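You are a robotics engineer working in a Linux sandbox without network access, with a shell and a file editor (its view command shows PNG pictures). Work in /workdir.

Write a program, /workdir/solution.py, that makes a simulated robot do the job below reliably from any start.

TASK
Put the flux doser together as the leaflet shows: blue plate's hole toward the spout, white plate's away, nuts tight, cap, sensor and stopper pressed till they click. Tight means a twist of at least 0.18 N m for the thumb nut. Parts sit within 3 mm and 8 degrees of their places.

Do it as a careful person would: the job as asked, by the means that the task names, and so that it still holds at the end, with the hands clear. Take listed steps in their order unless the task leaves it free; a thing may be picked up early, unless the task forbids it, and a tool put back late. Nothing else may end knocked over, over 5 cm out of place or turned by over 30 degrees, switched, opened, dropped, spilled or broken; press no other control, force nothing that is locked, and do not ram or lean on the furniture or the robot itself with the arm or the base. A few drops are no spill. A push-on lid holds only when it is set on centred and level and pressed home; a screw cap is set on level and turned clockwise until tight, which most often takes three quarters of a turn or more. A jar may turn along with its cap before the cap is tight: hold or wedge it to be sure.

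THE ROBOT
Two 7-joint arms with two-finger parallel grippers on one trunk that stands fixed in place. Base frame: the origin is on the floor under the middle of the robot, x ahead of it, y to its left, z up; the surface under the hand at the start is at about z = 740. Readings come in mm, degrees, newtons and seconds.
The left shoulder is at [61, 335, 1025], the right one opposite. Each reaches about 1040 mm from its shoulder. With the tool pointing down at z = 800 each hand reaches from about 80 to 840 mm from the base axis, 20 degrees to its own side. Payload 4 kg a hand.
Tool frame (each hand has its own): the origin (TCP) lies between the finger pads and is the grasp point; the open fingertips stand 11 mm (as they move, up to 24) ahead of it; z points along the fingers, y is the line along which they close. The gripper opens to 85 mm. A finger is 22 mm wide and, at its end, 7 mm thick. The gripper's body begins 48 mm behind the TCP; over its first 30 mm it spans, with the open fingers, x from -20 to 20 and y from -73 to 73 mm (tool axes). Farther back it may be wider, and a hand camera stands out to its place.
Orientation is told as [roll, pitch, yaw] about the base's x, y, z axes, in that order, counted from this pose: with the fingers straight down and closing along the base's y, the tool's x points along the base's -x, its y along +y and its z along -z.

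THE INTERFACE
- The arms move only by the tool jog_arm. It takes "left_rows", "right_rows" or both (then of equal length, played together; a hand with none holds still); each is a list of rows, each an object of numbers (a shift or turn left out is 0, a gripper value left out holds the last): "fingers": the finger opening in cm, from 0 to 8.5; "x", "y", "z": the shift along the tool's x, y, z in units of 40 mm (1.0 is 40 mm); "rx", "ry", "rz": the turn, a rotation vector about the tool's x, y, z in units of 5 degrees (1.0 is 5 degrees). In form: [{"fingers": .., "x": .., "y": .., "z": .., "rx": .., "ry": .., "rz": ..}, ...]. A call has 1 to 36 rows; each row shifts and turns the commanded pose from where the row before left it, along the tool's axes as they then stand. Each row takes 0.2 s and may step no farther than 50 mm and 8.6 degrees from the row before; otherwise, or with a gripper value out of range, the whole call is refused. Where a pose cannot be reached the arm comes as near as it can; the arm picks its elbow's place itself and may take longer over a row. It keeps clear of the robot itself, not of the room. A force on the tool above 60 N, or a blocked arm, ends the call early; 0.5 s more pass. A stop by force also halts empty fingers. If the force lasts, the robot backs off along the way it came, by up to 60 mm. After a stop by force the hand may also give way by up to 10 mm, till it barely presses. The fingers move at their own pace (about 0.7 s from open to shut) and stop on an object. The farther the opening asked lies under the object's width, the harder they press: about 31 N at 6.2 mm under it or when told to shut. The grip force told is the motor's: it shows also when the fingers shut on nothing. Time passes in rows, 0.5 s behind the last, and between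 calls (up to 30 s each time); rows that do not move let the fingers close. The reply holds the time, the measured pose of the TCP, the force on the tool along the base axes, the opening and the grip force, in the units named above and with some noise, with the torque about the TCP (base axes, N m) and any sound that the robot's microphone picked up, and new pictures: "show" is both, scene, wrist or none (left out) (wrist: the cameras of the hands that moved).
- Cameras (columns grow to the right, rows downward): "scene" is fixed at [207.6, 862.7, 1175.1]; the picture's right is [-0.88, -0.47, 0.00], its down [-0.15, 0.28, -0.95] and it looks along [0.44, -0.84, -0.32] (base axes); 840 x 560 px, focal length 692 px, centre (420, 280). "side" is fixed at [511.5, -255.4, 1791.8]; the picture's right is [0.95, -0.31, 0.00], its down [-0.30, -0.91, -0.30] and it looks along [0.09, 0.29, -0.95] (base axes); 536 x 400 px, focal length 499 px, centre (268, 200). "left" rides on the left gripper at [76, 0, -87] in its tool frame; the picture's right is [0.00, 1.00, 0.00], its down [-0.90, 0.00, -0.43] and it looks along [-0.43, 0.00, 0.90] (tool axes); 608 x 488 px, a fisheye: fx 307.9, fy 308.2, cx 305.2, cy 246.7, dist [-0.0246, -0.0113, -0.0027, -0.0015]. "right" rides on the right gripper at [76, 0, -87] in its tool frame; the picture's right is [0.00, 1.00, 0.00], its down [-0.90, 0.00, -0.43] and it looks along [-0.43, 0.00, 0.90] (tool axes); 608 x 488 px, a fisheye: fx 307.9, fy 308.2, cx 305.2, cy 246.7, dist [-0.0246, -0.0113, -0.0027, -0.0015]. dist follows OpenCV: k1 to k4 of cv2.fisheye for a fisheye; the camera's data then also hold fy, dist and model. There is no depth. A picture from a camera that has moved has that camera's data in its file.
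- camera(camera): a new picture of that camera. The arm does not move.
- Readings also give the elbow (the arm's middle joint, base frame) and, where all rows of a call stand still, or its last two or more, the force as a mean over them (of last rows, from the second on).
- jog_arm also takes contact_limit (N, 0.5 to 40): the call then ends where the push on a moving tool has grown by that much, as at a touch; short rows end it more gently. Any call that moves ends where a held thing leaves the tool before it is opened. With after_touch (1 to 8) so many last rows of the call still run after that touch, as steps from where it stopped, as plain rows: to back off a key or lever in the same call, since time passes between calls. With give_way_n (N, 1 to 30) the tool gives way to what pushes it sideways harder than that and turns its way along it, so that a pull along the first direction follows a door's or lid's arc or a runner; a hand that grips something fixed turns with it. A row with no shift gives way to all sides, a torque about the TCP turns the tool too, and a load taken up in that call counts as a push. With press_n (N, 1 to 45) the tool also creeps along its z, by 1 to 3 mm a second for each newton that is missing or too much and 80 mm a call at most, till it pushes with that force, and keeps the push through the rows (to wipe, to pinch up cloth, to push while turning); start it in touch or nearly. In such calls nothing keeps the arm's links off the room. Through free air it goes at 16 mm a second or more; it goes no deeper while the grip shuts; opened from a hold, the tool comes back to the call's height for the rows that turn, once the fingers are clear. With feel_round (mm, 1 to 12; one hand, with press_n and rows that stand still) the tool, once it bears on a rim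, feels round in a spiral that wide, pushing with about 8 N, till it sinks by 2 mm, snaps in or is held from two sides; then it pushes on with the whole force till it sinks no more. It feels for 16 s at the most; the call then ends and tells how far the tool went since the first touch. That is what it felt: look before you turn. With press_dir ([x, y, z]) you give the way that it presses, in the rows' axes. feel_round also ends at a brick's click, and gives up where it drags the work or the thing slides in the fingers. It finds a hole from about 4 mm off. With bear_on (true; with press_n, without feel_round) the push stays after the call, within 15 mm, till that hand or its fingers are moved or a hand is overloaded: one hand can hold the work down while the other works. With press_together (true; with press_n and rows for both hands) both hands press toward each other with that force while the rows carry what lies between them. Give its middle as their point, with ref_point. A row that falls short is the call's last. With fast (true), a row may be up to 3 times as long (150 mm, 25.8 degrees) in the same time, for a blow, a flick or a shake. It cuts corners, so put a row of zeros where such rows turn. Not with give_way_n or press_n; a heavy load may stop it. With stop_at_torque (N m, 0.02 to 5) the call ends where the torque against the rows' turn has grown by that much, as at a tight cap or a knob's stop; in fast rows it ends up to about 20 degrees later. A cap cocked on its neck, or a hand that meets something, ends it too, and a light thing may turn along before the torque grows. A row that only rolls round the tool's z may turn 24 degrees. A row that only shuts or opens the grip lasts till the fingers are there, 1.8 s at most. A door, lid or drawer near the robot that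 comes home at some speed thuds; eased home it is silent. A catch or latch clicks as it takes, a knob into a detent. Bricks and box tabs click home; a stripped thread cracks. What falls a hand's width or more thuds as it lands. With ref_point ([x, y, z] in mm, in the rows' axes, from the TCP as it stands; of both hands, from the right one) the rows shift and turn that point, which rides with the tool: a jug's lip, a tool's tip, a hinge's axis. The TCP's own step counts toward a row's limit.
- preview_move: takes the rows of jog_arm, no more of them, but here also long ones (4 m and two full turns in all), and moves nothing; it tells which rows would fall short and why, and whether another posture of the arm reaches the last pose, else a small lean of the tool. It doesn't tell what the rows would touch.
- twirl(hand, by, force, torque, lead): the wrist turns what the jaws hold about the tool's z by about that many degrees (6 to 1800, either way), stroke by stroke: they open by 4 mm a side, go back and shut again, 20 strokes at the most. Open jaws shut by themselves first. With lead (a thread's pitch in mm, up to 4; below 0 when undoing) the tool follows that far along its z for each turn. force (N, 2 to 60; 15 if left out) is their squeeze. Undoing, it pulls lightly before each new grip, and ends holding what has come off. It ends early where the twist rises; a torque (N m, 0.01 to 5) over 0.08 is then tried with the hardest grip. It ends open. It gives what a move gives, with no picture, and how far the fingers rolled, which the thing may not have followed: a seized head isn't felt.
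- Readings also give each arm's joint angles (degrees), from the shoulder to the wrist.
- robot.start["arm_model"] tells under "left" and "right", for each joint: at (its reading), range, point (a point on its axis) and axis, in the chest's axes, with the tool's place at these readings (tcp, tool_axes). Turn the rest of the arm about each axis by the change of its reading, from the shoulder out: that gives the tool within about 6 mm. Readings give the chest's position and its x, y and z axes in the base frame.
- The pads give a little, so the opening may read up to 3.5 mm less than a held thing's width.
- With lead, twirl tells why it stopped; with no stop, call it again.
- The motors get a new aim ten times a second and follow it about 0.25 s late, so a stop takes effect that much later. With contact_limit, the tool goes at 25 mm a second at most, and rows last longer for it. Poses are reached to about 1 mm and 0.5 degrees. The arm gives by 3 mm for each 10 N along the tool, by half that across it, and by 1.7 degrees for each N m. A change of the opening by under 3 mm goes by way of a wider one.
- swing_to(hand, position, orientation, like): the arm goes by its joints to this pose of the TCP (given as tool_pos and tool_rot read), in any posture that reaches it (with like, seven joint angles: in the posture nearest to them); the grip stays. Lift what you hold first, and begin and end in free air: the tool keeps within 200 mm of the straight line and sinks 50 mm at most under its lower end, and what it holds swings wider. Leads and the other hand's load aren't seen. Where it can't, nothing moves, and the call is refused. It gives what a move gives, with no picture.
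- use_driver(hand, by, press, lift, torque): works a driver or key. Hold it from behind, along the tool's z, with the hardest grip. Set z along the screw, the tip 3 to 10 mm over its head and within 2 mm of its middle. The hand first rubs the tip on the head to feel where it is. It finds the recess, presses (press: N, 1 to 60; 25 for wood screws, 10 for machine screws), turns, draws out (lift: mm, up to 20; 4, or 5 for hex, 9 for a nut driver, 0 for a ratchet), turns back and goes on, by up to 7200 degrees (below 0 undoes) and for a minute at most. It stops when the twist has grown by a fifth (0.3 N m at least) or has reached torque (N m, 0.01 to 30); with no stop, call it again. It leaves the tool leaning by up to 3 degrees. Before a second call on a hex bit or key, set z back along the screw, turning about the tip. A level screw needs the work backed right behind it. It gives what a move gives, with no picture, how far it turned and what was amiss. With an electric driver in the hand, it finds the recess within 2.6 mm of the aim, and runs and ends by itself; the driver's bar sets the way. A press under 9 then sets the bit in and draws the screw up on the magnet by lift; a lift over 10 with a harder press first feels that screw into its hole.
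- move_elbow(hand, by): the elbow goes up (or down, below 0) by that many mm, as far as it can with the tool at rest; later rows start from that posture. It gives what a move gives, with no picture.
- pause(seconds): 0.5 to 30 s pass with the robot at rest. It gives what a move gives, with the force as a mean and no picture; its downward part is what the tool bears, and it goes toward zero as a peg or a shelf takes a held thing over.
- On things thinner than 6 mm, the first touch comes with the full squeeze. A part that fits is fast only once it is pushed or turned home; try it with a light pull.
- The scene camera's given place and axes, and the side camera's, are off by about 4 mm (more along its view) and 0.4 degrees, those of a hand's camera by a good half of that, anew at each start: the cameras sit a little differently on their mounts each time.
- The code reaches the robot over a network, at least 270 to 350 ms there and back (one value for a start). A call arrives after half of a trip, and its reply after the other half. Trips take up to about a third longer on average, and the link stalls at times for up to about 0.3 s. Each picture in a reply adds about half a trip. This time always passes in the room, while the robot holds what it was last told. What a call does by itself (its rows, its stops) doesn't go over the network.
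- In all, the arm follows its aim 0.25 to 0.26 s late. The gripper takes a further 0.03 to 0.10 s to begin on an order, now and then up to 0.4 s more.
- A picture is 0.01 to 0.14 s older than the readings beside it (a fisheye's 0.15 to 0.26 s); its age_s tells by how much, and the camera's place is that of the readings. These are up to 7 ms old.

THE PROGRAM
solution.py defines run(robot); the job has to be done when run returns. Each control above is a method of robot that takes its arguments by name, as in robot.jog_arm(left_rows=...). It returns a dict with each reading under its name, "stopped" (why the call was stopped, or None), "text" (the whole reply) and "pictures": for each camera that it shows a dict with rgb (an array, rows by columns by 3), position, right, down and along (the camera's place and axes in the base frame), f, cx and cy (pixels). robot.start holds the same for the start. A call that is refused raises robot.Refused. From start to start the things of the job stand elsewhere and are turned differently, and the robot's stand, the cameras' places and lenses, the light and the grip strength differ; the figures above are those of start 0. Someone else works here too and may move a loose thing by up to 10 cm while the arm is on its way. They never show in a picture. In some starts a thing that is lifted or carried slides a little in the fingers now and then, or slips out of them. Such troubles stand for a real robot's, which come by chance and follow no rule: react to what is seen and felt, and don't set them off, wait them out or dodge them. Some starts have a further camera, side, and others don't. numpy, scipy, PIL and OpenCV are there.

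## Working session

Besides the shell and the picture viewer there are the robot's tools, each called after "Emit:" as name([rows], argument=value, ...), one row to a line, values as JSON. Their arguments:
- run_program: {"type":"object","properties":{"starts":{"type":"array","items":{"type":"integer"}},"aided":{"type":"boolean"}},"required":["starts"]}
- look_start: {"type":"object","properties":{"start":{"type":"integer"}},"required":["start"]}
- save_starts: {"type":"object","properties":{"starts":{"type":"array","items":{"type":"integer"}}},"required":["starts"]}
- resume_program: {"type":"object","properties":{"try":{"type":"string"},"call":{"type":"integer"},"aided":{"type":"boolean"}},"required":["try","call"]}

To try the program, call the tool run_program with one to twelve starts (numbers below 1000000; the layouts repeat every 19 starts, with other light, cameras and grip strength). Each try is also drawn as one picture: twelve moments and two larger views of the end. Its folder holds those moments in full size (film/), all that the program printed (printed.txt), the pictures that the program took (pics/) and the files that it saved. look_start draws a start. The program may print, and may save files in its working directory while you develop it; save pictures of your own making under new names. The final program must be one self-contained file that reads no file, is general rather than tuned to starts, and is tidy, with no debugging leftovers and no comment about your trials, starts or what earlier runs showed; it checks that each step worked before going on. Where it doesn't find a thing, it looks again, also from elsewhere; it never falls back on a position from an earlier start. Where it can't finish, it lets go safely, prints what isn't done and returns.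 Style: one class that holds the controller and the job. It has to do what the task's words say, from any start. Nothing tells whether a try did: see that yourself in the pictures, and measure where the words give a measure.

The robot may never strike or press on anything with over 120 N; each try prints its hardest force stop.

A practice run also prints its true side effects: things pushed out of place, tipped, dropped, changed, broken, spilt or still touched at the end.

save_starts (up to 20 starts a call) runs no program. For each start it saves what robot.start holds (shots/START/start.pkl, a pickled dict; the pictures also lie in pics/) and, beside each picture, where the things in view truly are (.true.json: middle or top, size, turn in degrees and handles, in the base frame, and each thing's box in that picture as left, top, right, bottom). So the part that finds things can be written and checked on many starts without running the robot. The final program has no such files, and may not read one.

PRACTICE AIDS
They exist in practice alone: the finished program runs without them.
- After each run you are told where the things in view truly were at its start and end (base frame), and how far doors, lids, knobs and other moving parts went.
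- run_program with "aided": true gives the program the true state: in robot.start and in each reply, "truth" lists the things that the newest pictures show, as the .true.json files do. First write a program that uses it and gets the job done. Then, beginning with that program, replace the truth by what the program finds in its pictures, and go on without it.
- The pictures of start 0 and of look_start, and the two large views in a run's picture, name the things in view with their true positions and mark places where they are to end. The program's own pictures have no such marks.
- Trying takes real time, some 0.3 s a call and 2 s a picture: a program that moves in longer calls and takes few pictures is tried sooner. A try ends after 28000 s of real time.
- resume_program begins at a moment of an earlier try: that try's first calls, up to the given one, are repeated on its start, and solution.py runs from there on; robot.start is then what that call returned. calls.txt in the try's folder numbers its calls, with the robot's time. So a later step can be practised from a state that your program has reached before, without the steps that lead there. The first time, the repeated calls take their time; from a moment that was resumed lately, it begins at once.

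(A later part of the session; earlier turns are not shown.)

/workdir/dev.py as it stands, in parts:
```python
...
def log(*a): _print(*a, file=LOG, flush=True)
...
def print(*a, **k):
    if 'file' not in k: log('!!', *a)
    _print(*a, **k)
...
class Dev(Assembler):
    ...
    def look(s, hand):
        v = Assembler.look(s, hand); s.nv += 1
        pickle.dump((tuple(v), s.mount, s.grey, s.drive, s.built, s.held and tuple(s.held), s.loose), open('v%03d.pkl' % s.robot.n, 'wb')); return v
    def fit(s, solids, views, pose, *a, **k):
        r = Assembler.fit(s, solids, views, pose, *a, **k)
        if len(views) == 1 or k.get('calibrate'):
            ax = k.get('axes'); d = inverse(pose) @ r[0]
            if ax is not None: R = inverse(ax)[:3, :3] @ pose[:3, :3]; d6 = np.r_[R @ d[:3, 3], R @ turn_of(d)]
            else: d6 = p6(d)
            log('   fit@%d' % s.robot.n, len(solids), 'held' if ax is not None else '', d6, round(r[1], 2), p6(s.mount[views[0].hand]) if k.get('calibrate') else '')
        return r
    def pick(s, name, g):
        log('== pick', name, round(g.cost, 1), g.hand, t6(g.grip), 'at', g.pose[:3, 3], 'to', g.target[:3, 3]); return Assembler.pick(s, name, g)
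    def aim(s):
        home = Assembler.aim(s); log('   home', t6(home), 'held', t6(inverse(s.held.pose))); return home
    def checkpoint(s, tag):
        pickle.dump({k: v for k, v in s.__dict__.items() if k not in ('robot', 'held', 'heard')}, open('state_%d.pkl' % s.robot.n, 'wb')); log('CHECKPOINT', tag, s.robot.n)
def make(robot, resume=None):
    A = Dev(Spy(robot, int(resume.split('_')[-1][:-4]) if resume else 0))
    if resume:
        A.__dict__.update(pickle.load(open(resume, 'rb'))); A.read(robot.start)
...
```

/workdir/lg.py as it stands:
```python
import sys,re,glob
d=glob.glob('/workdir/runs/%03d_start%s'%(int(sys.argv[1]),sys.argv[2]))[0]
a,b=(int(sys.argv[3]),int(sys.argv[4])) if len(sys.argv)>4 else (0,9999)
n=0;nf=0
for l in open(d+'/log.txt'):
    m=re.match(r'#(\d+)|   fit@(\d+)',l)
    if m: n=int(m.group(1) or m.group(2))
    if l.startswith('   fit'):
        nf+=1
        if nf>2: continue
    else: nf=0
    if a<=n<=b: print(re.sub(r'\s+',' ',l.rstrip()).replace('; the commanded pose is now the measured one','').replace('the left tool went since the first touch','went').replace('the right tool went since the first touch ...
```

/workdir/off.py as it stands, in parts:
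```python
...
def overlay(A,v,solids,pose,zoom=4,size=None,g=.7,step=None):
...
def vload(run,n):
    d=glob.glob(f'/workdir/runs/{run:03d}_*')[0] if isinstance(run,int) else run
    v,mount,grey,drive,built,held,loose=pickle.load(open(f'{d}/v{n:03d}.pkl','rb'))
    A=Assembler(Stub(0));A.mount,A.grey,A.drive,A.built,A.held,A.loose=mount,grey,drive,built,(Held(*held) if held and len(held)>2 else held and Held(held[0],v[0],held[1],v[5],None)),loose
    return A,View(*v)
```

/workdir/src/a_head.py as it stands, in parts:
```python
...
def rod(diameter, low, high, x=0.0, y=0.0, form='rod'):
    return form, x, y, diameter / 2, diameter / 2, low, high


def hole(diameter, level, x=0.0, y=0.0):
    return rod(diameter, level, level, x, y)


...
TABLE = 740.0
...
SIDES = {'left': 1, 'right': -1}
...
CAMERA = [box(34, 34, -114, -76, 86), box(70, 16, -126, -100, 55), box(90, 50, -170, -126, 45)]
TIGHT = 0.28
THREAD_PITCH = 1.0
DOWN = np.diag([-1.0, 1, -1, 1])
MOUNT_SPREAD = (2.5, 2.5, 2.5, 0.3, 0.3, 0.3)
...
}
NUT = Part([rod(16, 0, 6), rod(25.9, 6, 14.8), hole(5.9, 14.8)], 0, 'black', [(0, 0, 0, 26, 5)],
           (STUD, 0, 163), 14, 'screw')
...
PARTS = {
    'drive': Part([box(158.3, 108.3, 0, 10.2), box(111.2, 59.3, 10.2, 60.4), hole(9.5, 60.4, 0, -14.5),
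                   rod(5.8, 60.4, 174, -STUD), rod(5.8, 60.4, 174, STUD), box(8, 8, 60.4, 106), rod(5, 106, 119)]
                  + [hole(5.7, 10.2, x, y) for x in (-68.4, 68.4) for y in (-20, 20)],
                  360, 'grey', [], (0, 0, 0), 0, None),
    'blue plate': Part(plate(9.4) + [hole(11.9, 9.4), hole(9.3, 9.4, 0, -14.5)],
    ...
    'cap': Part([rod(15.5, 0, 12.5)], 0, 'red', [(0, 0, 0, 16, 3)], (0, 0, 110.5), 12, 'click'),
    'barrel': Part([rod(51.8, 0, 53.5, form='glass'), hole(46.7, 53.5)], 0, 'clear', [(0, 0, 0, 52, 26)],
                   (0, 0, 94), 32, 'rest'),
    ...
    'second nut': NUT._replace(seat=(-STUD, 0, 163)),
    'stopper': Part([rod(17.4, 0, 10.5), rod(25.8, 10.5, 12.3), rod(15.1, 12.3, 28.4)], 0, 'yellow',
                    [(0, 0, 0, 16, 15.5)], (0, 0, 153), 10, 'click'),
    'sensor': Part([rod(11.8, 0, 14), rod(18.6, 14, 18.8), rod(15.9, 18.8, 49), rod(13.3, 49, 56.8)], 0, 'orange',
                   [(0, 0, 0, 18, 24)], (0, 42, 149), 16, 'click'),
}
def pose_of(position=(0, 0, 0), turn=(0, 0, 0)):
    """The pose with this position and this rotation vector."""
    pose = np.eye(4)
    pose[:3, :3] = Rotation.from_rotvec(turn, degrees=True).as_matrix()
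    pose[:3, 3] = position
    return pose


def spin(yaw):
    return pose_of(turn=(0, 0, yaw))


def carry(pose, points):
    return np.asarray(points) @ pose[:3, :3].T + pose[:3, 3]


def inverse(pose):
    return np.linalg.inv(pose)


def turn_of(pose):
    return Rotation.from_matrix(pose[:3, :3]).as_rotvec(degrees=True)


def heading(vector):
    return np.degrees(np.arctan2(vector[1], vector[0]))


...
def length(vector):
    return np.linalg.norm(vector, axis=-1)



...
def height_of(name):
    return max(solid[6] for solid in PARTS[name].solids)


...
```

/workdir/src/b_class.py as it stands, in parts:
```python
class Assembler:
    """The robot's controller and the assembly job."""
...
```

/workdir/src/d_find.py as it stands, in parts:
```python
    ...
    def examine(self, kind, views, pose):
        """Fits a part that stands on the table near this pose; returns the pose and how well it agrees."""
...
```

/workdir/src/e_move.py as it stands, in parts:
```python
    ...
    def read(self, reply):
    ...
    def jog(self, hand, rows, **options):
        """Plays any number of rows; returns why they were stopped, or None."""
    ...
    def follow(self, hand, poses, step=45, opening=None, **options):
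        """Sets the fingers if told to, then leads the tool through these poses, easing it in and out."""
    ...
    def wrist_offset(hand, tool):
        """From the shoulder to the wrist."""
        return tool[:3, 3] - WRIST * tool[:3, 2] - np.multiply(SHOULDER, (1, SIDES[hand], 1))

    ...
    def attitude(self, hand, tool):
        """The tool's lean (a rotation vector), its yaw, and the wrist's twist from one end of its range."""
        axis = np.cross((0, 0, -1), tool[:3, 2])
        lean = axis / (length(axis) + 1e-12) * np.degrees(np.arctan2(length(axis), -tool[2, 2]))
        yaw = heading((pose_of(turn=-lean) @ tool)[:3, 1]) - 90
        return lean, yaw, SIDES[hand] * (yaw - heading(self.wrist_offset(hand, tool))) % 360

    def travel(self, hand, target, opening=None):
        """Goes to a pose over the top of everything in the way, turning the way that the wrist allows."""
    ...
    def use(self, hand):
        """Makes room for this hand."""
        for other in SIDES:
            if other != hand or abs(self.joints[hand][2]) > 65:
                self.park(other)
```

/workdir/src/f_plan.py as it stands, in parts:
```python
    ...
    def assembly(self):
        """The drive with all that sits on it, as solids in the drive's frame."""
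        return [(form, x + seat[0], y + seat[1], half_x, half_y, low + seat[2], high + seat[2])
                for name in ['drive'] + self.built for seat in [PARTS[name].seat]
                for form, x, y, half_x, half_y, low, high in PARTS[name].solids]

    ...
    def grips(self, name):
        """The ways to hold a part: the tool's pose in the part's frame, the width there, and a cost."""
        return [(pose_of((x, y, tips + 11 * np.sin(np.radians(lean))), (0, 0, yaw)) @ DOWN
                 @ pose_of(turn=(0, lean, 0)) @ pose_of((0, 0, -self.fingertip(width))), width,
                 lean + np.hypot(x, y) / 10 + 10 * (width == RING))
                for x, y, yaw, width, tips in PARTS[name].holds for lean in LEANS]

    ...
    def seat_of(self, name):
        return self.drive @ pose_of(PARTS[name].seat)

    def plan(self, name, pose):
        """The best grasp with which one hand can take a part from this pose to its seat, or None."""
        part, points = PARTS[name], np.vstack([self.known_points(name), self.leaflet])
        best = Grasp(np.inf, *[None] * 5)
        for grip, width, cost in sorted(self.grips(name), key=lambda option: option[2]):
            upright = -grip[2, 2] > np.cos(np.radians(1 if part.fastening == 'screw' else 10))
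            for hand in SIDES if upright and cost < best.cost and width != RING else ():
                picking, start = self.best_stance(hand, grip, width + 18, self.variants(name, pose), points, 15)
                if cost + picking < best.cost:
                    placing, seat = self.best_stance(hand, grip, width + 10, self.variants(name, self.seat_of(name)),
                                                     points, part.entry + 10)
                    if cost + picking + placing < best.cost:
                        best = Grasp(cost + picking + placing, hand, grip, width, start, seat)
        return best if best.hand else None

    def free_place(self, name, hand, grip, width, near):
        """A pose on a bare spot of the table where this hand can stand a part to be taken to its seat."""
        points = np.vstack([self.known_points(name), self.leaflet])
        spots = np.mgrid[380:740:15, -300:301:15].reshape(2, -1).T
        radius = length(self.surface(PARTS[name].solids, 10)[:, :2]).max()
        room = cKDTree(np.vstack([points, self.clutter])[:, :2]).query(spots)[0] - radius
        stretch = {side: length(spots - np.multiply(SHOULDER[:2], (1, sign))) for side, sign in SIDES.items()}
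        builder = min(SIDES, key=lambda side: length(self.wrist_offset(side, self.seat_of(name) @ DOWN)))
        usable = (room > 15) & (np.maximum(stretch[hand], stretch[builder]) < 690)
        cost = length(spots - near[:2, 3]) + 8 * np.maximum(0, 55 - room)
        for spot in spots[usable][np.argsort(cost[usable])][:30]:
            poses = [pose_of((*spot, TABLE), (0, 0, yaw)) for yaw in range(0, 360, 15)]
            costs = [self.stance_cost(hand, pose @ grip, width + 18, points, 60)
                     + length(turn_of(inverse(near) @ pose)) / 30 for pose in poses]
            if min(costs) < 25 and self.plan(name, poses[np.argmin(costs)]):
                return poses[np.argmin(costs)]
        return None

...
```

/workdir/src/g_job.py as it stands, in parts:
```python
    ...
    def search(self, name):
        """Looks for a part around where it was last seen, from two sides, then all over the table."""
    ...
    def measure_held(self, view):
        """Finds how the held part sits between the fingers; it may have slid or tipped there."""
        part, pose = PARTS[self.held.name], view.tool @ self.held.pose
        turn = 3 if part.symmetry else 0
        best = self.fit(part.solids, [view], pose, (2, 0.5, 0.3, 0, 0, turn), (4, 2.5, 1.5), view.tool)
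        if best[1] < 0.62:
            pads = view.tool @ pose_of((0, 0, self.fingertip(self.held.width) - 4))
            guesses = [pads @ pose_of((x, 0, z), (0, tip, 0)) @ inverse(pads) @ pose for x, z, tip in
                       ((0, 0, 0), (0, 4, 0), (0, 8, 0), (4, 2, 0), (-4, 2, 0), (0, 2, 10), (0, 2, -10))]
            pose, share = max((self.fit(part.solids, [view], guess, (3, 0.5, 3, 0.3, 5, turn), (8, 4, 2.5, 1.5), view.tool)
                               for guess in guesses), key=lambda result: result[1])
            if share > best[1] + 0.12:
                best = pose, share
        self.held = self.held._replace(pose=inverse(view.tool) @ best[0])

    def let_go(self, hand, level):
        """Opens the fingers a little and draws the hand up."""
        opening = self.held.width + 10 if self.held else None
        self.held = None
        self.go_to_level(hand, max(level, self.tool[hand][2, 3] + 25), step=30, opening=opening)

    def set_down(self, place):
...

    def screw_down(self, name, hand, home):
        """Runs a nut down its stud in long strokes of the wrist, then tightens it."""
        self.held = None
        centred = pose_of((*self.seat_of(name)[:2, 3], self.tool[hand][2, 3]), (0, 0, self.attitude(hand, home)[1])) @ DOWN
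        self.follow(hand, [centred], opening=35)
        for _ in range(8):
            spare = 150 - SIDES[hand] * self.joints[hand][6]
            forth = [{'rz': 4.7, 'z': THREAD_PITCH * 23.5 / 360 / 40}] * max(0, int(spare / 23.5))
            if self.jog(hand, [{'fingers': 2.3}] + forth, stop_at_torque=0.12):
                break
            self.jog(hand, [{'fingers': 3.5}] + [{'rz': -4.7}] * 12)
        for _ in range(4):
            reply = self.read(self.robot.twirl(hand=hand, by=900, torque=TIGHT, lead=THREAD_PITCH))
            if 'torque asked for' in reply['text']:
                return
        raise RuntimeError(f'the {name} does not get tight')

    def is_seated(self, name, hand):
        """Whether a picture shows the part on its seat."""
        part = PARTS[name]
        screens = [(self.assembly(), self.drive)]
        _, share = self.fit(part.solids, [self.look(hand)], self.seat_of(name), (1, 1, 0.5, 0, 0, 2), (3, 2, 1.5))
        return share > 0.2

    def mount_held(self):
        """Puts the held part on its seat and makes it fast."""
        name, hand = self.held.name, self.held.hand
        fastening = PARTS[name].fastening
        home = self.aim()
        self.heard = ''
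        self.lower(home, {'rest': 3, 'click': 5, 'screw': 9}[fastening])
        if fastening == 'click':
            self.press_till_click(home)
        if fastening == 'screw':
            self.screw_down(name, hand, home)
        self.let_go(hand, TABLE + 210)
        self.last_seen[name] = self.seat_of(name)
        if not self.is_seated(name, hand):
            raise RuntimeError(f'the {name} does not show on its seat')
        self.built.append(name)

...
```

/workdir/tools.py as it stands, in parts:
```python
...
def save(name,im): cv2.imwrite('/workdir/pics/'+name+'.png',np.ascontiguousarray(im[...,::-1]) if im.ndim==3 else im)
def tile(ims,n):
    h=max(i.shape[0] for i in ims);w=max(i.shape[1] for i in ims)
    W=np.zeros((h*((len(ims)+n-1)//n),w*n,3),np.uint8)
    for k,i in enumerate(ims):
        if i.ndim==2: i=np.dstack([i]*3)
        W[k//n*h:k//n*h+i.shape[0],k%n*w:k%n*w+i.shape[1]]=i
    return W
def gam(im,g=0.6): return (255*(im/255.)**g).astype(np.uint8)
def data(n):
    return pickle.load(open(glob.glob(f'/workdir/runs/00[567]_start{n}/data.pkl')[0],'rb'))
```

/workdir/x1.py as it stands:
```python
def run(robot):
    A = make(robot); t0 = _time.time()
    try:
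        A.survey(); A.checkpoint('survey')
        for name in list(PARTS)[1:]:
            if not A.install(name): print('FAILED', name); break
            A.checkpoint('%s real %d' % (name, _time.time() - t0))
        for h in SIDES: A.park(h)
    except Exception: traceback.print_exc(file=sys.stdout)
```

```bash
cd /workdir; python3 lg.py 12 47 57 74; echo ...; python3 lg.py 12 47 154 163; echo ...;  python3 lg.py 12 47 179 216
```

```text
 fit@57 5 [ 0.93 -0.4 -0.3 0. 0. 0.29] 0.59
CHECKPOINT blue plate real 212 57
== pick wheel 30.1 left [ 1.55 2.69 25.61 -0. 8. 60. ] at [774.62 303.43 740. ] to [644.87 -95.53 812. ]
#58 163 jog r rows=18 379.5 -401.0 1079.8 / 0.3 -0.2 -45.0 w64.6
#59 169 jog l rows=22 771.5 304.0 832.5 / 0.1 8.0 170.4 w58.2
 fit@60 6 [-0.21 -1.74 0. 0. 0. -0.88] 0.81
#61 173 jog l rows=8 imit=5 772.7 304.4 764.0 / 0.0 8.0 169.4 w58.2
#62 174 jog l rows=1 773.2 304.7 765.0 / 0.0 8.1 169.4 w0.0
!! Trouble: the fingers missed the wheel.
#63 177 jog l rows=8 772.7 304.7 834.7 / 0.0 8.2 169.4 w6.0
#64 182 jog l rows=16 744.7 302.1 965.5 / 0.1 -0.1 87.5 w85.3
 fit@65 6 [-0.42 -0.96 0. 0. 0. 3.29] 0.87
== pick wheel 32.3 left [ 1.55 2.69 25.61 -0. 8. 60. ] at [748.63 346.39 740. ] to [644.87 -95.53 812. ]
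#66 187 jog l rows=18 745.7 348.2 830.1 / 0.0 7.9 177.6 w58.1
 fit@67 6 [ 0.34 -0.42 0. 0. 0. -0.04] 0.82
#68 191 jog l rows=7 imit=5 745.7 346.9 765.8 / 0.0 7.9 177.6 w58.1
#69 193 jog l rows=1 745.8 346.9 766.2 / 0.0 7.9 177.6 w39.7
#70 198 jog l rows=20 640.0 -96.0 903.5 / 0.0 7.9 -177.7 w39.7
 fit@71 6 [-0.16 -0.17 -0.13 0.1 0.17 1.45] 0.66
 fit@71 16 [0.63 0.02 0. 0. 0. 0.02] 0.72
 home [ 641.08 -95.99 838.33 -0.2 7.9 -178.86] held [ 1.67 2.81 26.33 -0.2 7.9 58.62]
#72 202 jog l rows=15 imit=7 641.8 -95.1 837.8 / 0.0 8.0 -178.7 F -0.4 0.6 5.6 T 0.05 0.05 0.0 w39.7
#73 205 jog l rows=7 642.4 -94.5 946.4 / 0.0 8.0 -178.6 w49.6
 fit@74 6 [-0.3 -0.47 -0.1 0. 0. -0.82] 0.82
CHECKPOINT wheel real 285 74
== pick housing 18.6 right [-15. 0. 22. 0. 0. 0.] at [620.9 132.79 740. ] to [644.87 -95.53 812. ]
...
 fit@154 6 [ 0.61 -0.49 0.4 0. 0. 0.09] 0.77
CHECKPOINT holder real 746 154
== pick first nut 0.1 right [ 0. 0. 28.7 0. 0. 0. ] at [ 652.31 -310.07 740. ] to [ 606.92 -119.7 903. ]
#155 440 jog r rows=12 651.6 -311.0 833.2 / -0.1 0.0 -179.7 w43.3
 fit@156 3 [0.63 0.02 0. 0. 0. 0. ] 0.68
#157 444 jog r rows=7 imit=5 652.3 -310.0 769.0 / -0.1 0.0 179.8 w43.3
#158 445 jog r rows=1 652.4 -310.0 769.5 / -0.1 0.0 179.8 w26.1
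#159 449 jog r rows=12 607.7 -117.6 962.4 / 0.0 -0.1 -162.8 w26.1
 fit@160 3 [-0.19 0.22 -0.14 0. -0. -0. ] 0.47
 fit@160 3 [-0.62 0.39 -0.36 0.01 4.73 -0.01] 0.6
 home [ 607.84 -118.63 934.72 -0.09 1. -162.76] held [-1.65 -0.37 31.72 -0.09 1. -0.2 ]
#161 452 jog r rows=8 imit=7 608.9 -119.3 945.2 / 0.0 1.2 -162.8 w25.5 TOUCH 7
#162 461 jog r rows=3 ss_n=10 ound=3 608.0 -119.2 937.5 / 0.4 0.8 -162.5 w25.3 went: [0.9, 0.4, -0.9] | stopped in row 3 (right hand): it sank and bears again, or is held from two sides
#163 462 jog r rows=4 607.3 -120.1 937.2 / 0.1 0.2 -162.5 w35.6
...
#179 545 jog r rows=13 607.9 -120.2 928.6 / 0.3 -0.1 25.5 w35.1
#180 591 twi r by=900 rque=0.28 lead=1.0 607.8 -119.8 927.5 / -0.3 -0.1 -137.0 w38.9 fingers rolled: 497.0 | strokes: 5 | stopped: it turns too hard, or the strokes slip, at about 0.25 N m
#181 609 twi r by=900 rque=0.28 lead=1.0 607.8 -119.8 927.5 / -0.3 -0.4 -163.6 w38.2 fingers rolled: 76.0 | strokes: 2 | stopped: the twist at the wrist rose to the torque asked for
#182 610 jog r rows=3 607.1 -120.8 953.9 / -0.3 -0.3 -163.6 w38.2
 fit@183 3 [-0.08 0.56 -0.39 0. 0. 0. ] 0.62
CHECKPOINT first nut real 1196 183
== pick second nut 16.3 right [ 6.53 0. 30.81 0. 16. 0. ] at [ 826.13 -332.61 740. ] to [ 635. -300. 740.]
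#184 616 jog r rows=18 821.0 -332.9 834.9 / -0.1 16.0 -150.0 w44.3
 fit@185 3 [0.18 0.48 0. 0. 0. 0. ] 0.7
#186 620 jog r rows=7 imit=5 820.9 -337.5 769.2 / -0.1 16.0 -150.0 w44.3
#187 621 jog r rows=1 820.9 -337.5 769.6 / -0.1 16.1 -150.0 w25.5
#188 626 jog r rows=17 627.4 -305.5 800.4 / -0.1 16.1 -150.0 w25.5
 fit@189 3 [ 0.61 0.02 -0.34 -0. -0. -0. ] 0.62
#190 629 jog r rows=10 imit=3 631.1 -301.9 769.6 / -0.1 16.1 -150.0 w25.5 TOUCH 10
#191 632 jog r rows=6 631.2 -301.8 834.1 / -0.1 16.1 -150.0 w35.4
== pick second nut 4.6 right [ 0. 0. 28.7 0. 0. 0. ] at [ 635. -300. 740.] to [682.82 -71.35 903. ]
#192 635 jog r rows=10 635.0 -299.9 834.6 / 0.1 -0.1 -179.7 w44.5
 fit@193 3 [-1.54 -1.59 0. 0. 0. -0. ] 0.71
#194 639 jog r rows=8 imit=5 636.9 -298.7 767.6 / 0.1 -0.1 179.8 w44.5
#195 640 jog r rows=1 637.7 -298.4 768.6 / 0.1 0.0 179.8 w25.6
#196 644 jog r rows=14 682.3 -70.1 962.2 / -0.1 0.1 -162.4 w25.6
 fit@197 3 [-0.14 0.27 -0.12 -0. -0. -0. ] 0.54
 fit@197 3 [-0.88 0.32 0.06 0. 3.74 0.01] 0.59
 home [ 682.96 -71.21 931.72 0.1 0. -162.78] held [-1.01 -0.31 28.72 0.1 0. -0.2 ]
#198 648 jog r rows=9 imit=7 683.4 -71.6 940.0 / -0.1 0.3 -162.9 w25.6 TOUCH 9
#199 649 jog r rows=4 683.4 -71.4 940.0 / 0.1 -0.2 -162.9 w35.7
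#200 653 jog r rows=7 rque=0.12 682.4 -71.9 939.7 / 0.2 0.7 56.0 w25.3
#201 659 jog r rows=13 682.4 -72.3 938.8 / -0.5 0.0 -21.7 w34.7
#202 665 jog r rows=12 rque=0.12 682.7 -71.8 938.5 / 0.0 0.5 79.5 w25.0
#203 671 jog r rows=13 683.3 -73.2 937.9 / -0.4 0.0 1.7 w34.8
#204 677 jog r rows=13 rque=0.12 682.8 -71.8 937.1 / 0.2 0.6 79.4 w25.6
#205 683 jog r rows=13 683.0 -71.7 936.4 / -0.4 0.1 1.7 w34.7
#206 689 jog r rows=13 rque=0.12 683.5 -71.5 936.1 / 0.1 0.5 79.4 w25.0
#207 695 jog r rows=13 683.3 -72.9 935.5 / -0.5 0.2 1.6 w34.8
#208 701 jog r rows=13 rque=0.12 683.6 -71.7 935.9 / -0.2 0.3 79.1 F 0.1 1.0 4.0 T -0.02 -0.07 0.02 w24.5
#209 707 jog r rows=13 682.8 -72.2 935.3 / -0.4 -0.1 1.5 w34.7
#210 713 jog r rows=13 rque=0.12 682.5 -71.8 933.6 / 0.1 -0.5 -148.2 w25.6 stopped in row 8 (right hand): the torque grew by the amount asked
#211 768 twi r by=900 rque=0.28 lead=1.0 682.9 -71.5 933.7 / 0.1 -0.8 -162.6 w38.5 fingers rolled: 358.0 | strokes: 7 | stopped: the twist at the wrist rose to the torque asked for
#212 769 jog r rows=3 683.0 -71.5 958.7 / 0.1 -0.8 -162.6 w38.5
 fit@213 3 [-0.33 0.14 -0.06 0. 0. 0. ] 0.16
!! Trouble: the second nut does not show on its seat.
#214 775 jog r rows=18 682.7 -71.6 964.9 / 0.0 0.0 -66.9 w85.1
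 fit@215 3 [0.8 0.19 0. 0. 0. 0. ] 0.28
 fit@215 3 [0.09 0.26 0. 0. 0. 0. ] 0.18
!! Trouble: the second nut is out of reach.
!! Trouble: the second nut is out of reach.
!! Trouble: the second nut is out of reach.
!! Trouble: the second nut is out of reach.
!! Trouble: the second nut is out of reach.
!! Trouble: the second nut is out of reach.
!! Trouble: the second nut is out of reach.
!! FAILED second nut
#216 783 jog r rows=17 381.6 -400.7 1077.8 / 0.1 -0.1 -44.9 w85.1
```

```bash
cd /workdir; export OMP_NUM_THREADS=1 OPENBLAS_NUM_THREADS=1; cat > t9.py <<'E'
from off import *
ims=[]
for run,n in (('012_start40',130),('012_start38',153),('012_start40',182),('012_start40',192),('012_start40',100),('012_start40',110)):
    A,v=vload('/workdir/runs/'+run,n)
    ims.append(overlay(A,v,PARTS[A.held.name].solids,v.tool@A.held.pose,None,480,.55))
save('a',tile(ims,3))
E
python3 t9.py
```

```text
(no output)
```

View /workdir/pics/a.png

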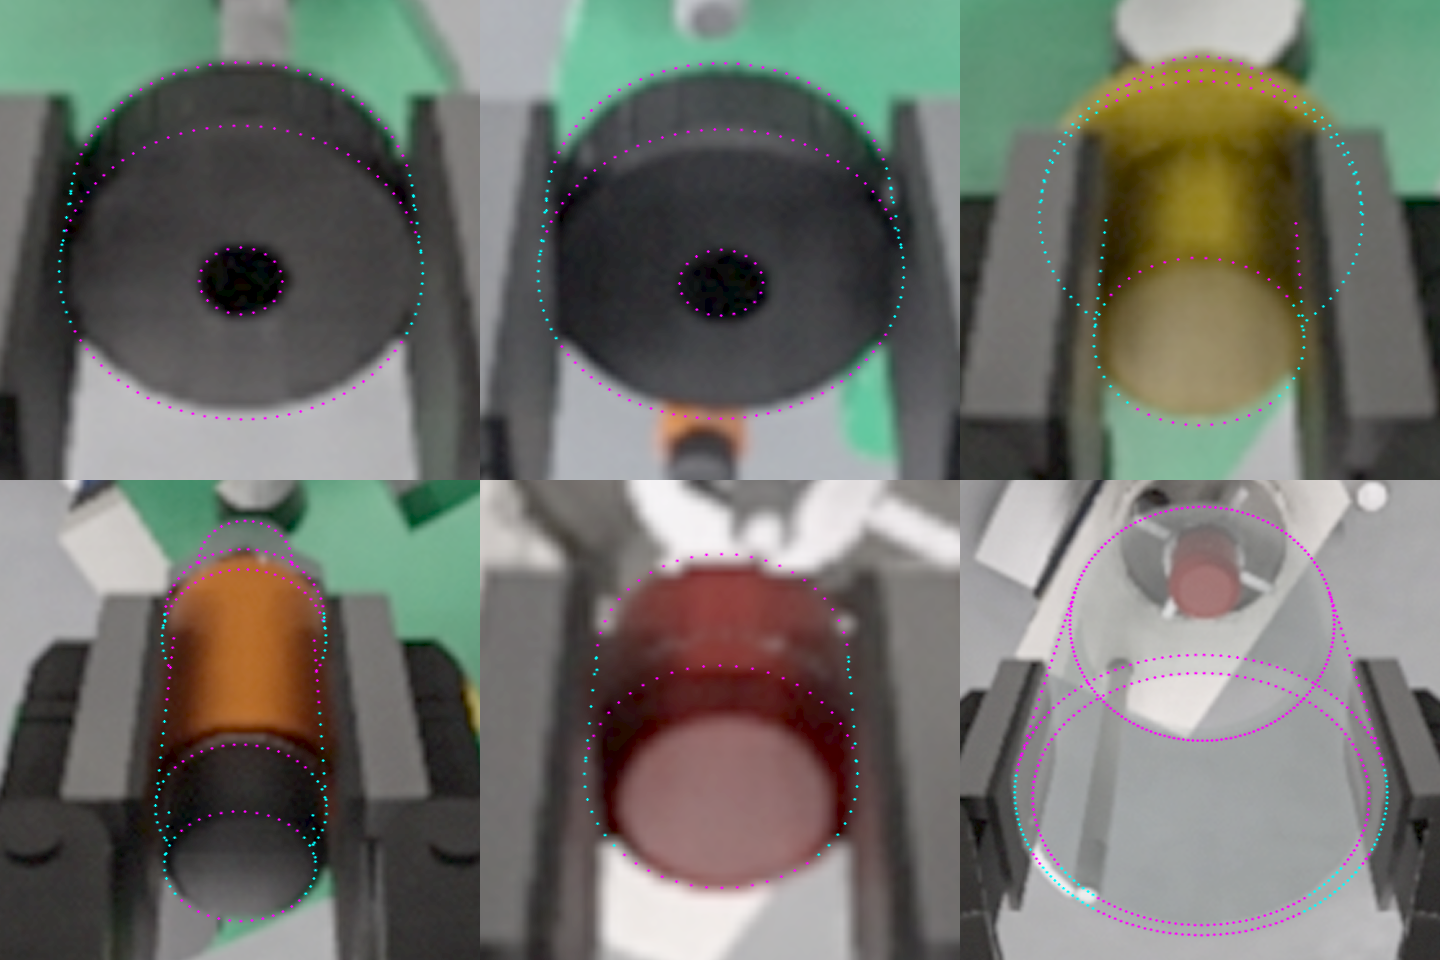

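```bash
cd /workdir; export OMP_NUM_THREADS=1 OPENBLAS_NUM_THREADS=1; cat t_dims.py; python3 - <<'E'
from tools import *
s,T=data(19)
for t in T[:40]:
    if t['name'] in('thumb nut','level sensor','dust stopper','shaft cap'): print(t)
E
head -c 600 runs/012_start40/calls.txt; ls runs/012_start40 | head -5; ls runs/012_start40/pics | tail -4
```

```text
from off import *
def drive(d):
    return [box(d[0],d[1],0,d[2]),box(d[3],d[4],d[2],d[5]),hole(9.6,d[5],0,d[6]),rod(d[7],d[5],174,-d[8]),rod(d[7],d[5],174,d[8])]+[hole(5.5,d[2],x,y) for x in (-d[9],d[9]) for y in (-20,20)]
d0=np.array([160,110,8,112,60,60,-14.5,6,45,70.])
sets=[]
for n in (19,21,23,26,31,34,35,36):
    A,V,P=setup(n)
    for h in ('left','right'):
        vs=[v for t,v in V if v.hand==h and (t=='drive' or length(v.camera[:2,3]-P['drive'][0][:2,3])<260)]
        p,q=A.fit(drive(d0),vs,P['drive'][0],(5,5,1,0,0,3),(8,6,4,2.5,1.5,1.5),calibrate=True)
        sets.append((A,vs,p,h,A.mount[h].copy(),P['drive'][0]))
def score(d,dl=(0,0,0)):
    Q=[];M=[];Y=[]
    for A,vs,p,h,m,t in sets:
        A.mount[h]=np.eye(4)
        vs=[v._replace(lens=(v.lens[0]*(1+dl[2]),v.lens[1]+dl[:2],v.lens[2])) for v in vs]
        p,q=A.fit(drive(d),vs,p,(5,5,1,0,0,3),(6,4,2.5,1.5,1.5),calibrate=True); Q.append(q); M.append(np.r_[A.mount[h][:3,3],turn_of(A.mount[h]),p[2,3]-740,turn_of(inverse(t)@p)[2]])
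    return np.mean(Q),np.mean(M,0),np.std(M,0)
print(score(d0))
for dl in ((-.5,-.5,0),(-.5,-1,0),(-.5,-.5,.003),(-.5,-.5,-.003)): print(dl,score(d0,dl))
for i,st in ((2,1),(3,.5),(4,.5),(5,1),(7,.4),(8,.3),(9,.4)):
    e=np.eye(10)[i]*st
    print(i,d0[i],st,[round(score(d0+k*e,(-.5,-.5,0))[0],4) for k in (-1,1)])
{'name': 'shaft cap', 'centre': [512.0, 368.0, 747.0], 'size': [16.0, 16.0, 15.0], 'yaw': 17.0, 'tilt': 0, 'foot_top_z': [740.0, 755.0]}
{'name': 'thumb nut', 'centre': [557.0, 148.0, 748.0], 'size': [26.0, 26.0, 16.0], 'yaw': -83.0, 'tilt': 0, 'foot_top_z': [740.0, 756.0]}
{'name': 'thumb nut', 'centre': [626.0, -285.0, 748.0], 'size': [26.0, 26.0, 16.0], 'yaw': -135.0, 'tilt': 0, 'foot_top_z': [740.0, 756.0]}
{'name': 'level sensor', 'centre': [458.0, -66.0, 769.0], 'size': [18.0, 21.0, 58.0], 'yaw': 21.0, 'tilt': 0, 'foot_top_z': [740.0, 798.0]}
{'name': 'dust stopper', 'centre': [600.0, -174.0, 755.0], 'size': [26.0, 26.0, 30.0], 'yaw': 46.0, 'tilt': 0, 'foot_top_z': [740.0, 770.0]}
1 2.0 s swing_to
2 4.9 s swing_to
3 7.2 s jog_arm
4 7.7 s camera
5 10.8 s jog_arm
6 11.2 s camera
7 14.1 s jog_arm
8 14.4 s camera
9 17.9 s jog_arm
10 18.3 s camera
11 21.2 s jog_arm
12 21.6 s camera
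13 24.6 s jog_arm
14 25.0 s camera
15 28.9 s jog_arm
16 31.1 s jog_arm
17 31.5 s camera
18 34.5 s jog_arm
19 35.0 s camera
20 37.8 s jog_arm
21 38.1 s camera
22 41.4 s jog_arm
23 41.7 s camera
24 44.7 s jog_arm
25 45.0 s camera
26 48.0 s jog_arm
27 48.3 s camera
28 70.7 s jog_arm
29 71.0 s camera
30 75.3 s jog_arm
31 75.6 s camera
32 80.0 s jog_arm
33 80.3 s camera
34 84.7 s jog_arm
35 85.0 s camecalls.txt
film
film.png
log.txt
pics
230_left.json
230_left.png
233_left.json
233_left.png
```

```bash
cd /workdir; export OMP_NUM_THREADS=1 OPENBLAS_NUM_THREADS=1; cat > t9.py <<'E'
from off import *
ims=[]
for run,n,name in (('012_start40',126,'first nut'),('012_start40',178,'stopper'),('012_start40',188,'sensor'),('012_start40',96,'cap'),('012_start47',185,'second nut')):
    A,v=vload('/workdir/runs/'+run,n)
    p,s=A.examine(name,[v],A.loose[name])
    ims.append(overlay(A,v,PARTS[name].solids,p,None,480,.55))
A,v=vload('/workdir/runs/012_start40',195)
ims.append(cv2.resize(gam(v.image[60:400,130:470],.7),(480,480),interpolation=cv2.INTER_CUBIC))
save('a',tile(ims,3))
E
python3 t9.py
```

```text
(no output)
```

View /workdir/pics/a.png

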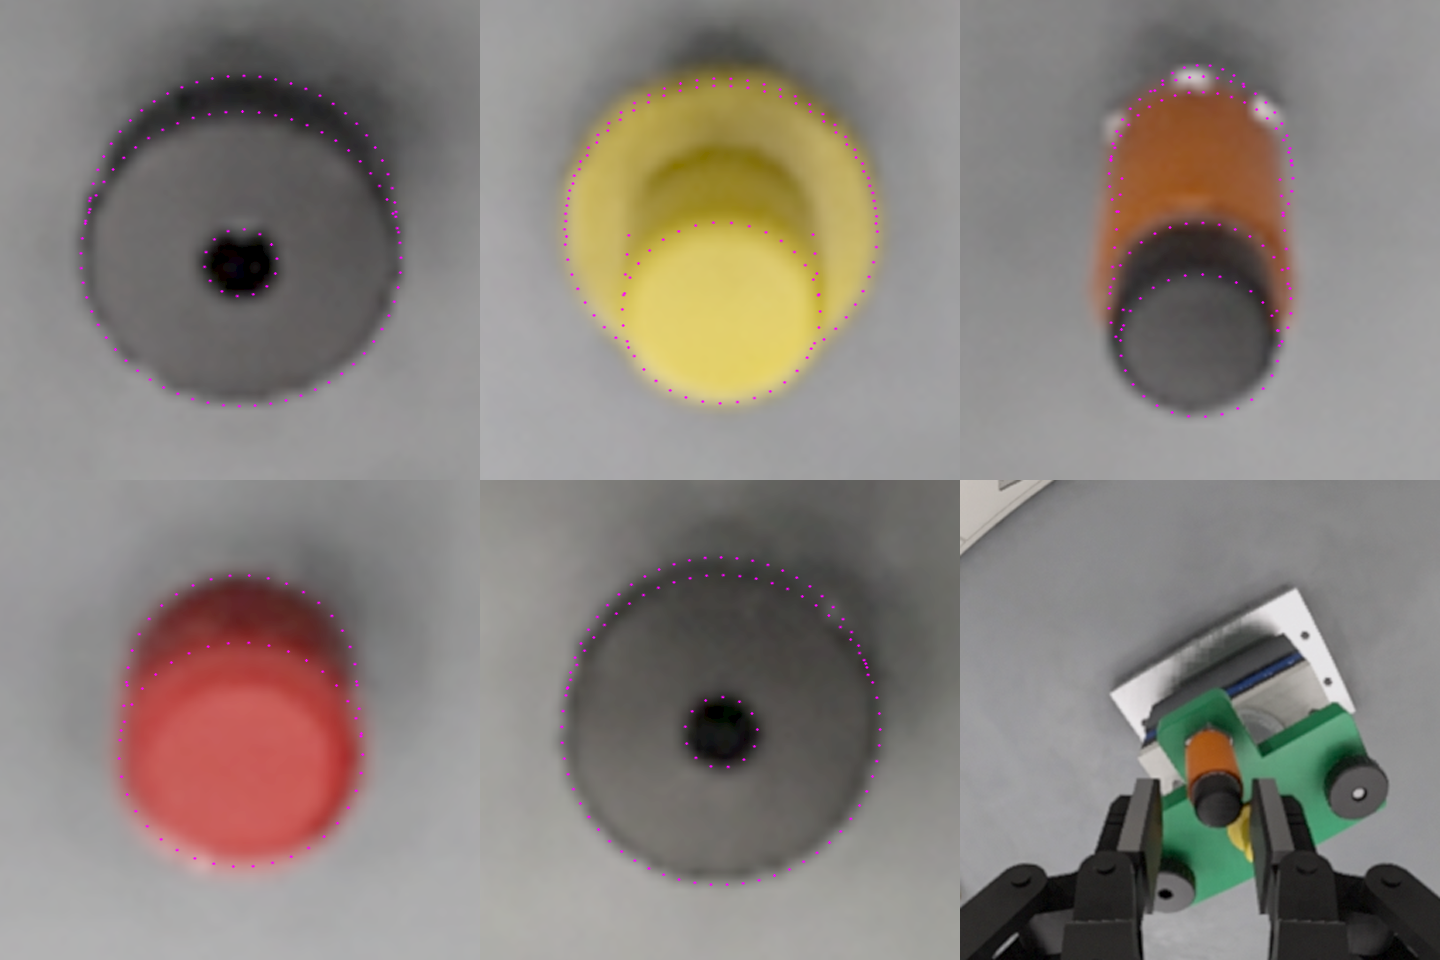

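```bash
cd /workdir; export OMP_NUM_THREADS=1 OPENBLAS_NUM_THREADS=1; cat > t10.py <<'E'
from off import *
import re,sys
def cases(runs):
    out={}
    for d in runs:
        name=None;n=0
        L=open(d+'/log.txt').read().split('\n')
        for i,l in enumerate(L):
            m=re.match(r'== pick (\D+?) [\d.]+ ',l)
            if m: name=m.group(1); first=True
            m=re.match(r'   fit@(\d+) \d+ (held)? ',l)
            if m and name and int(m.group(1))!=n:
                n=int(m.group(1)); A,v=vload(d,n); k=name.split()[-1] if 'nut' in name else name
                if A.held:
                    out.setdefault(k,[]).append(('held',A,v,v.tool@A.held.pose))
                elif first and name in A.loose:
                    p,s=A.examine(name,[v],A.loose[name])
                    if s>.3: out.setdefault(k,[]).append(('near',A,v,p))
                first=False
    return out
C=cases(glob.glob('/workdir/runs/012_*'))
M={'nut':(lambda d:[rod(16,0,6),rod(d[0],d[1],d[2]),hole(d[3],d[4])],[25.9,6,14.8,5.9,14.8]),
 'nut2':(lambda d:[rod(16,0,6),rod(d[0],d[1],d[2]),rod(d[5],d[2],d[4]),hole(d[3],d[4])],[25.9,6.5,15,5.9,16,24]),
 'cap':(lambda d:[rod(d[0],d[4],d[1]),rod(d[2],d[1],d[3])],[16,13,12.5,15,0]),
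 'stopper':(lambda d:[rod(17.4,0,d[1]),rod(d[0],d[1],d[2]),rod(d[3],d[2],d[4])],[26,10,12.5,15.5,29]),
 'stopper2':(lambda d:[rod(17.4,0,d[1]),rod(d[0],d[1],d[2]),rod(d[3],d[2],d[4]),rod(d[5],d[4],30)],[26,10,12.5,16,29,14]),
 'sensor':(lambda d:[rod(11.8,0,d[0]),rod(d[1],d[0],d[2]),rod(d[3],d[2],d[4])],[15,18,46,14.5,57]),
 'barrel':(lambda d:[rod(d[0],0,d[1],form='glass'),hole(d[2],d[1])],[52,55,47])}
def score(k,S,full=False):
    r=[]
    for kind,A,v,p in C[k.rstrip('2')]:
        if kind=='held': q,s=A.fit(S,[v],p,(1,.5,.2,0,0,0),(2.5,1.5),v.tool)
        else: q,s=A.fit(S,[v],p,(2,2,0,0,0,0),(2.5,1.5))
        r.append((kind=='held',s))
    r=np.array(r); h=r[:,0]>0
    return (r[h,1],r[~h,1].mean()) if full else r[h,1].mean()+r[~h,1].mean()
for k in sys.argv[1:]:
    f,d=M[k]; d=np.array(d,float); best=score(k,f(d))
    for st in (.8,.4,.4,.2):
        for i in range(len(d)):
            for sg in (1,-1):
                for _ in range(3):
                    e=d.copy(); e[i]+=sg*st; s=score(k,f(e))
                    if s>best+.003: d,best=e,s
                    else: break
    name={'nut':'first nut'}.get(k.rstrip('2'),k.rstrip('2'))
    print(k,d,score(k,f(d),1),'old',score(k,PARTS[name].solids,1),flush=True)
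E
python3 t10.py nut nut2 cap > o1.txt & python3 t10.py stopper stopper2 sensor barrel > o2.txt; wait; cat o1.txt o2.txt
```

```text
nut [25.9  7.2 14.8  6.3 15.8] (array([0.71, 0.71, 0.68, 0.64, 0.68, 0.63, 0.64]), np.float64(0.678624022536298)) old (array([0.44, 0.43, 0.48, 0.52, 0.45, 0.61, 0.53]), np.float64(0.659636911507267))
nut2 [25.9  7.3 15.   6.5 16.  24.4] (array([0.64, 0.67, 0.68, 0.61, 0.64, 0.55, 0.61]), np.float64(0.6339755910462533)) old (array([0.44, 0.43, 0.48, 0.52, 0.45, 0.61, 0.53]), np.float64(0.659636911507267))
cap [15.6 12.6 11.7 15.   0.4] (array([0.57, 0.7 , 0.51]), np.float64(0.8094395982220123)) old (array([0.56, 0.61, 0.54]), np.float64(0.8953906059192375))
stopper [25.6 13.2 13.5 13.9 29. ] (array([0.59]), np.float64(0.6738204007340608)) old (array([0.31]), np.float64(0.7268414848008243))
stopper2 [26.  10.  10.1 15.6 28.2 13.4] (array([0.68]), np.float64(0.6671006961728349)) old (array([0.31]), np.float64(0.7268414848008243))
sensor [17.  18.  45.6 14.1 56.6] (array([0.54]), np.float64(0.5726567182593396)) old (array([0.31]), np.float64(0.4964419826816253))
barrel [51.6 54.2 45.6] (array([0.67, 0.67, 0.65, 0.6 ]), np.float64(0.5279129228605116)) old (array([0.5 , 0.52, 0.52, 0.5 ]), np.float64(0.515673051995435))
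```

```bash
cd /workdir; export OMP_NUM_THREADS=1 OPENBLAS_NUM_THREADS=1
python3 - <<'E'
import re
def sub(f,a,b):
    s=open(f).read(); assert a in s,(f,a); open(f,'w').write(s.replace(a,b))
sub('src/a_head.py',"[rod(16, 0, 6), rod(25.9, 6, 14.8), hole(5.9, 14.8)]","[rod(16, 0, 7.2), rod(25.9, 7.2, 14.8), hole(6.3, 15.8)]")
sub('src/a_head.py',"[rod(51.8, 0, 53.5, form='glass'), hole(46.7, 53.5)]","[rod(51.7, 0, 54.1, form='glass'), hole(45.9, 54.1)]")
sub('src/a_head.py',"[rod(11.8, 0, 14), rod(18.6, 14, 18.8), rod(15.9, 18.8, 49), rod(13.3, 49, 56.8)]","[rod(11.8, 0, 15), rod(18, 15, 45.6), rod(14.1, 45.6, 56.6)]")
sub('src/a_head.py',"(0, 42, 149), 16","(0, 42, 151), 14")
sub('src/a_head.py',"[rod(17.4, 0, 10.5), rod(25.8, 10.5, 12.3), rod(15.1, 12.3, 28.4)]","[rod(17.4, 0, 10), rod(25.9, 10, 11.5), rod(15.3, 11.5, 28.4)]")
sub('src/a_head.py',"TIGHT = 0.28\nTHREAD_PITCH = 1.0\n","TIGHT = 0.26\nTHREAD_PITCH = 1.0\nFREE_THREAD = 5.4\nNUTS = ('first nut', 'second nut')\n")
s=open('src/g_job.py').read()
a=s.index("    def screw_down"); b=s.index("    def is_seated")
s=s[:a]+'''    def nut_stance(self, name, hand, height):
        """The tool's pose for turning a nut that stands this high over its seat."""
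        grip = self.grips(name)[0][0]
        position = carry(self.seat_of(name), grip[:3, 3] + (0, 0, height))
        return pose_of(position, (0, 0, self.attitude(hand, self.tool[hand])[1])) @ DOWN

    def run_down(self, name, hand, depth):
        """Runs a nut down its stud in long strokes of the wrist, till it is about to touch the holder."""
        step = 23.5
        to_go = int(depth / THREAD_PITCH * 360 / step)
        while to_go > 0:
            height = to_go * step / 360 * THREAD_PITCH
            self.follow(hand, [self.nut_stance(name, hand, height)], opening=35)
            self.jog(hand, [{'rz': -step / 5}] * int((self.joints[hand][6] + 150) / step))
            count = min(to_go, int((150 - self.joints[hand][6]) / step))
            if self.jog(hand, [{'fingers': 2.3}] + [{'rz': step / 5}] * count, stop_at_torque=0.12) or not count:
                return
            to_go -= count

    def turn_nut(self, name, by):
        """Turns a nut on its stud by so many degrees, or till it is tight; returns how far it went."""
        hand = self.builder(name)
        self.use(hand)
        if length(self.tool[hand][:2, 3] - self.seat_of(name)[:2, 3]) > 3:
            outward = heading(self.wrist_offset(hand, self.seat_of(name) @ DOWN))
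            above = pose_of(carry(self.seat_of(name), (0, 0, 65)), (0, 0, outward + 180)) @ DOWN
            self.travel(hand, above, 38)
        self.follow(hand, [self.nut_stance(name, hand, 1)], 10, opening=38, contact_limit=6)
        rolled = 0
        for _ in range(4):
            text = self.read(self.robot.twirl(hand=hand, by=by, torque=TIGHT,
                                              lead=THREAD_PITCH * np.sign(by)))['text']
            rolled += abs(float(re.search(r'rolled: (-?[\\d.]+)', text).group(1)))
            slipped = re.search(r'at about ([\\d.]+) N', text)
            if by < 0 or 'torque asked for' in text or slipped and float(slipped.group(1)) > 0.22:
                self.let_go(hand, TABLE + 225)
                return rolled
        raise RuntimeError(f'the {name} does not get tight')

    def holder_tilt(self, hand):
        """By how many degrees the holder's end under the first nut lies lower than the other."""
        seat = self.seat_of('holder')
        nuts = [(NUT.solids, self.seat_of(name)) for name in NUTS]
        view = self.look(hand)
        pose, _ = max((self.fit(PARTS['holder'].solids, [view], seat @ pose_of((0, 0, abs(tilt) / 2), (0, tilt, 0)),
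                                (1, 1, 1, 0.3, 2, 0.5), (4, 2.5, 1.5), screens=nuts) for tilt in (-3, 0, 3)),
                      key=lambda result: result[1])
        return turn_of(inverse(seat) @ pose)[1]

    def tighten_nuts(self):
        """Tightens the nuts in turn; the holder rocks on the barrel, so neither may run ahead."""
        order = NUTS[::-1]
        for _ in range(3):
            for turn, name in enumerate(order * 2):
                if self.turn_nut(name, 900) < 45 and turn:
                    break
            tilt = self.holder_tilt(self.builder(name))
            if abs(tilt) < 1.5:
                return
            order = NUTS[::-1] if tilt > 0 else NUTS
            self.turn_nut(order[1], -(19 * np.radians(abs(tilt)) + 0.4) / THREAD_PITCH * 360)
        raise RuntimeError('the holder does not come level')

'''+s[b:]
s=s.replace('''            self.screw_down(name, hand, home)
''','''            self.held = None
            self.run_down(name, hand, FREE_THREAD)
''')
s=s.replace("        screens = [(self.assembly(), self.drive)]\n","")
s=s.replace("opening = self.held.width + 10 if self.held else None","opening = self.opening[hand] + 10")
s=s.replace("if share > best[1] + 0.12:","if share > best[1] + 0.18:")
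open('src/g_job.py','w').write(s)
sub('src/f_plan.py','''    def plan(self, name, pose):''','''    def builder(self, name):
        """The hand that is nearer to a part's seat."""
        return min(SIDES, key=lambda hand: length(self.wrist_offset(hand, self.seat_of(name) @ DOWN)))

    def plan(self, name, pose):''')
sub('src/f_plan.py','''        builder = min(SIDES, key=lambda side: length(self.wrist_offset(side, self.seat_of(name) @ DOWN)))
        usable = (room > 15) & (np.maximum(stretch[hand], stretch[builder]) < 690)''','''        usable = (room > 15) & (np.maximum(stretch[hand], stretch[self.builder(name)]) < 690)''')
sub('dev.py',"open('v%03d.pkl' % s.robot.n, 'wb')); return v","""open('v%03d.pkl' % s.robot.n, 'wb'))
        s.truth = s.robot.last.get('truth') or []
        if s.truth: pickle.dump(s.truth, open('t%03d.pkl' % s.robot.n, 'wb'))
        return v
    def true_of(s, name, pose):
        key = {'blue plate': 'outlet', 'white plate': 'inlet', 'wheel': 'pocket', 'first nut': 'nut', 'second nut': 'nut'}.get(name, name)
        mid = carry(pose, (0, 15.5 * (name == 'holder'), height_of(name) / 2 + .5))
        c = [t for t in getattr(s, 'truth', []) if key in t['name']]
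        if not c: return 'no truth'
        t = min(c, key=lambda t: length(t['centre'] - mid))
        return 'TRUE %s off %s tilt %s' % (name, np.round(t['centre'] - mid, 1), t.get('tilt'))
    def measure_held(s, view):
        p = s.held.pose; Assembler.measure_held(s, view)
        log('   before', s.true_of(s.held.name, view.tool @ p), '| after', s.true_of(s.held.name, view.tool @ s.held.pose)[-32:], 'own tilt %.1f' % length(turn_of(view.tool @ s.held.pose @ spin(-heading((view.tool @ s.held.pose)[:3, 0])))))
    def is_seated(s, name, hand):
        r = Assembler.is_seated(s, name, hand); log('   seated', r, s.true_of(name, s.seat_of(name))); return r
    def holder_tilt(s, hand):
        r = Assembler.holder_tilt(s, hand); log('   holder tilt', r, *[s.true_of(n, s.seat_of(n)) for n in ('holder',) + NUTS]); return r""")
sub('x1.py',"            A.checkpoint('%s real","            if name == NUTS[1]: A.tighten_nuts()\n            A.checkpoint('%s real")
E
grep -E "rque=0.12" runs/012_start40/log.txt | head -3; grep -E "rque=0.12" runs/012_start38/log.txt | head -3
cat > t9.py <<'E'
from off import *
for run,n in (('012_start40',123),('012_start40',152),('012_start40',176),('012_start40',186),('012_start47',154),('012_start47',183),('012_start47',213),('012_start38',175)):
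    A,v=vload('/workdir/runs/'+run,n); A.look=lambda h:v
    print(run,n,A.holder_tilt('left'))
E
python3 t9.py
```

```text
#134 372 jog l rows=7 rque=0.12 570.4 58.2 938.0 / -0.1 0.0 9.7 F -2.2 -3.1 -0.2 T 0.0 0.01 0.0 w25.1 
#136 382 jog l rows=12 rque=0.12 570.1 57.9 937.1 / -0.2 0.4 33.6 F -2.7 -1.5 0.3 T -0.04 0.03 0.05 w26.0 
#138 393 jog l rows=12 rque=0.12 570.6 58.0 935.4 / 0.0 0.3 56.7 F -4.2 -1.5 0.3 T 0.0 0.07 0.05 w25.6 
#157 442 jog r rows=7 rque=0.12 609.7 8.8 937.6 / -0.1 -0.3 65.0 F -1.7 2.1 0.8 T 0.09 0.04 0.0 w25.4 
#159 453 jog r rows=12 rque=0.12 609.6 8.8 936.9 / 0.0 0.0 88.5 w26.2 
#161 465 jog r rows=13 rque=0.12 609.6 8.7 935.7 / -0.2 -0.1 88.8 w25.8 
012_start40 123 -0.06292771049105189
012_start40 152 6.183142931849656
012_start40 176 4.449560107772526
012_start40 186 3.964918085665754
012_start47 154 -0.19361130129921944
012_start47 183 6.582876222374226
012_start47 213 4.398016828377428
012_start38 175 6.208819815332904
```

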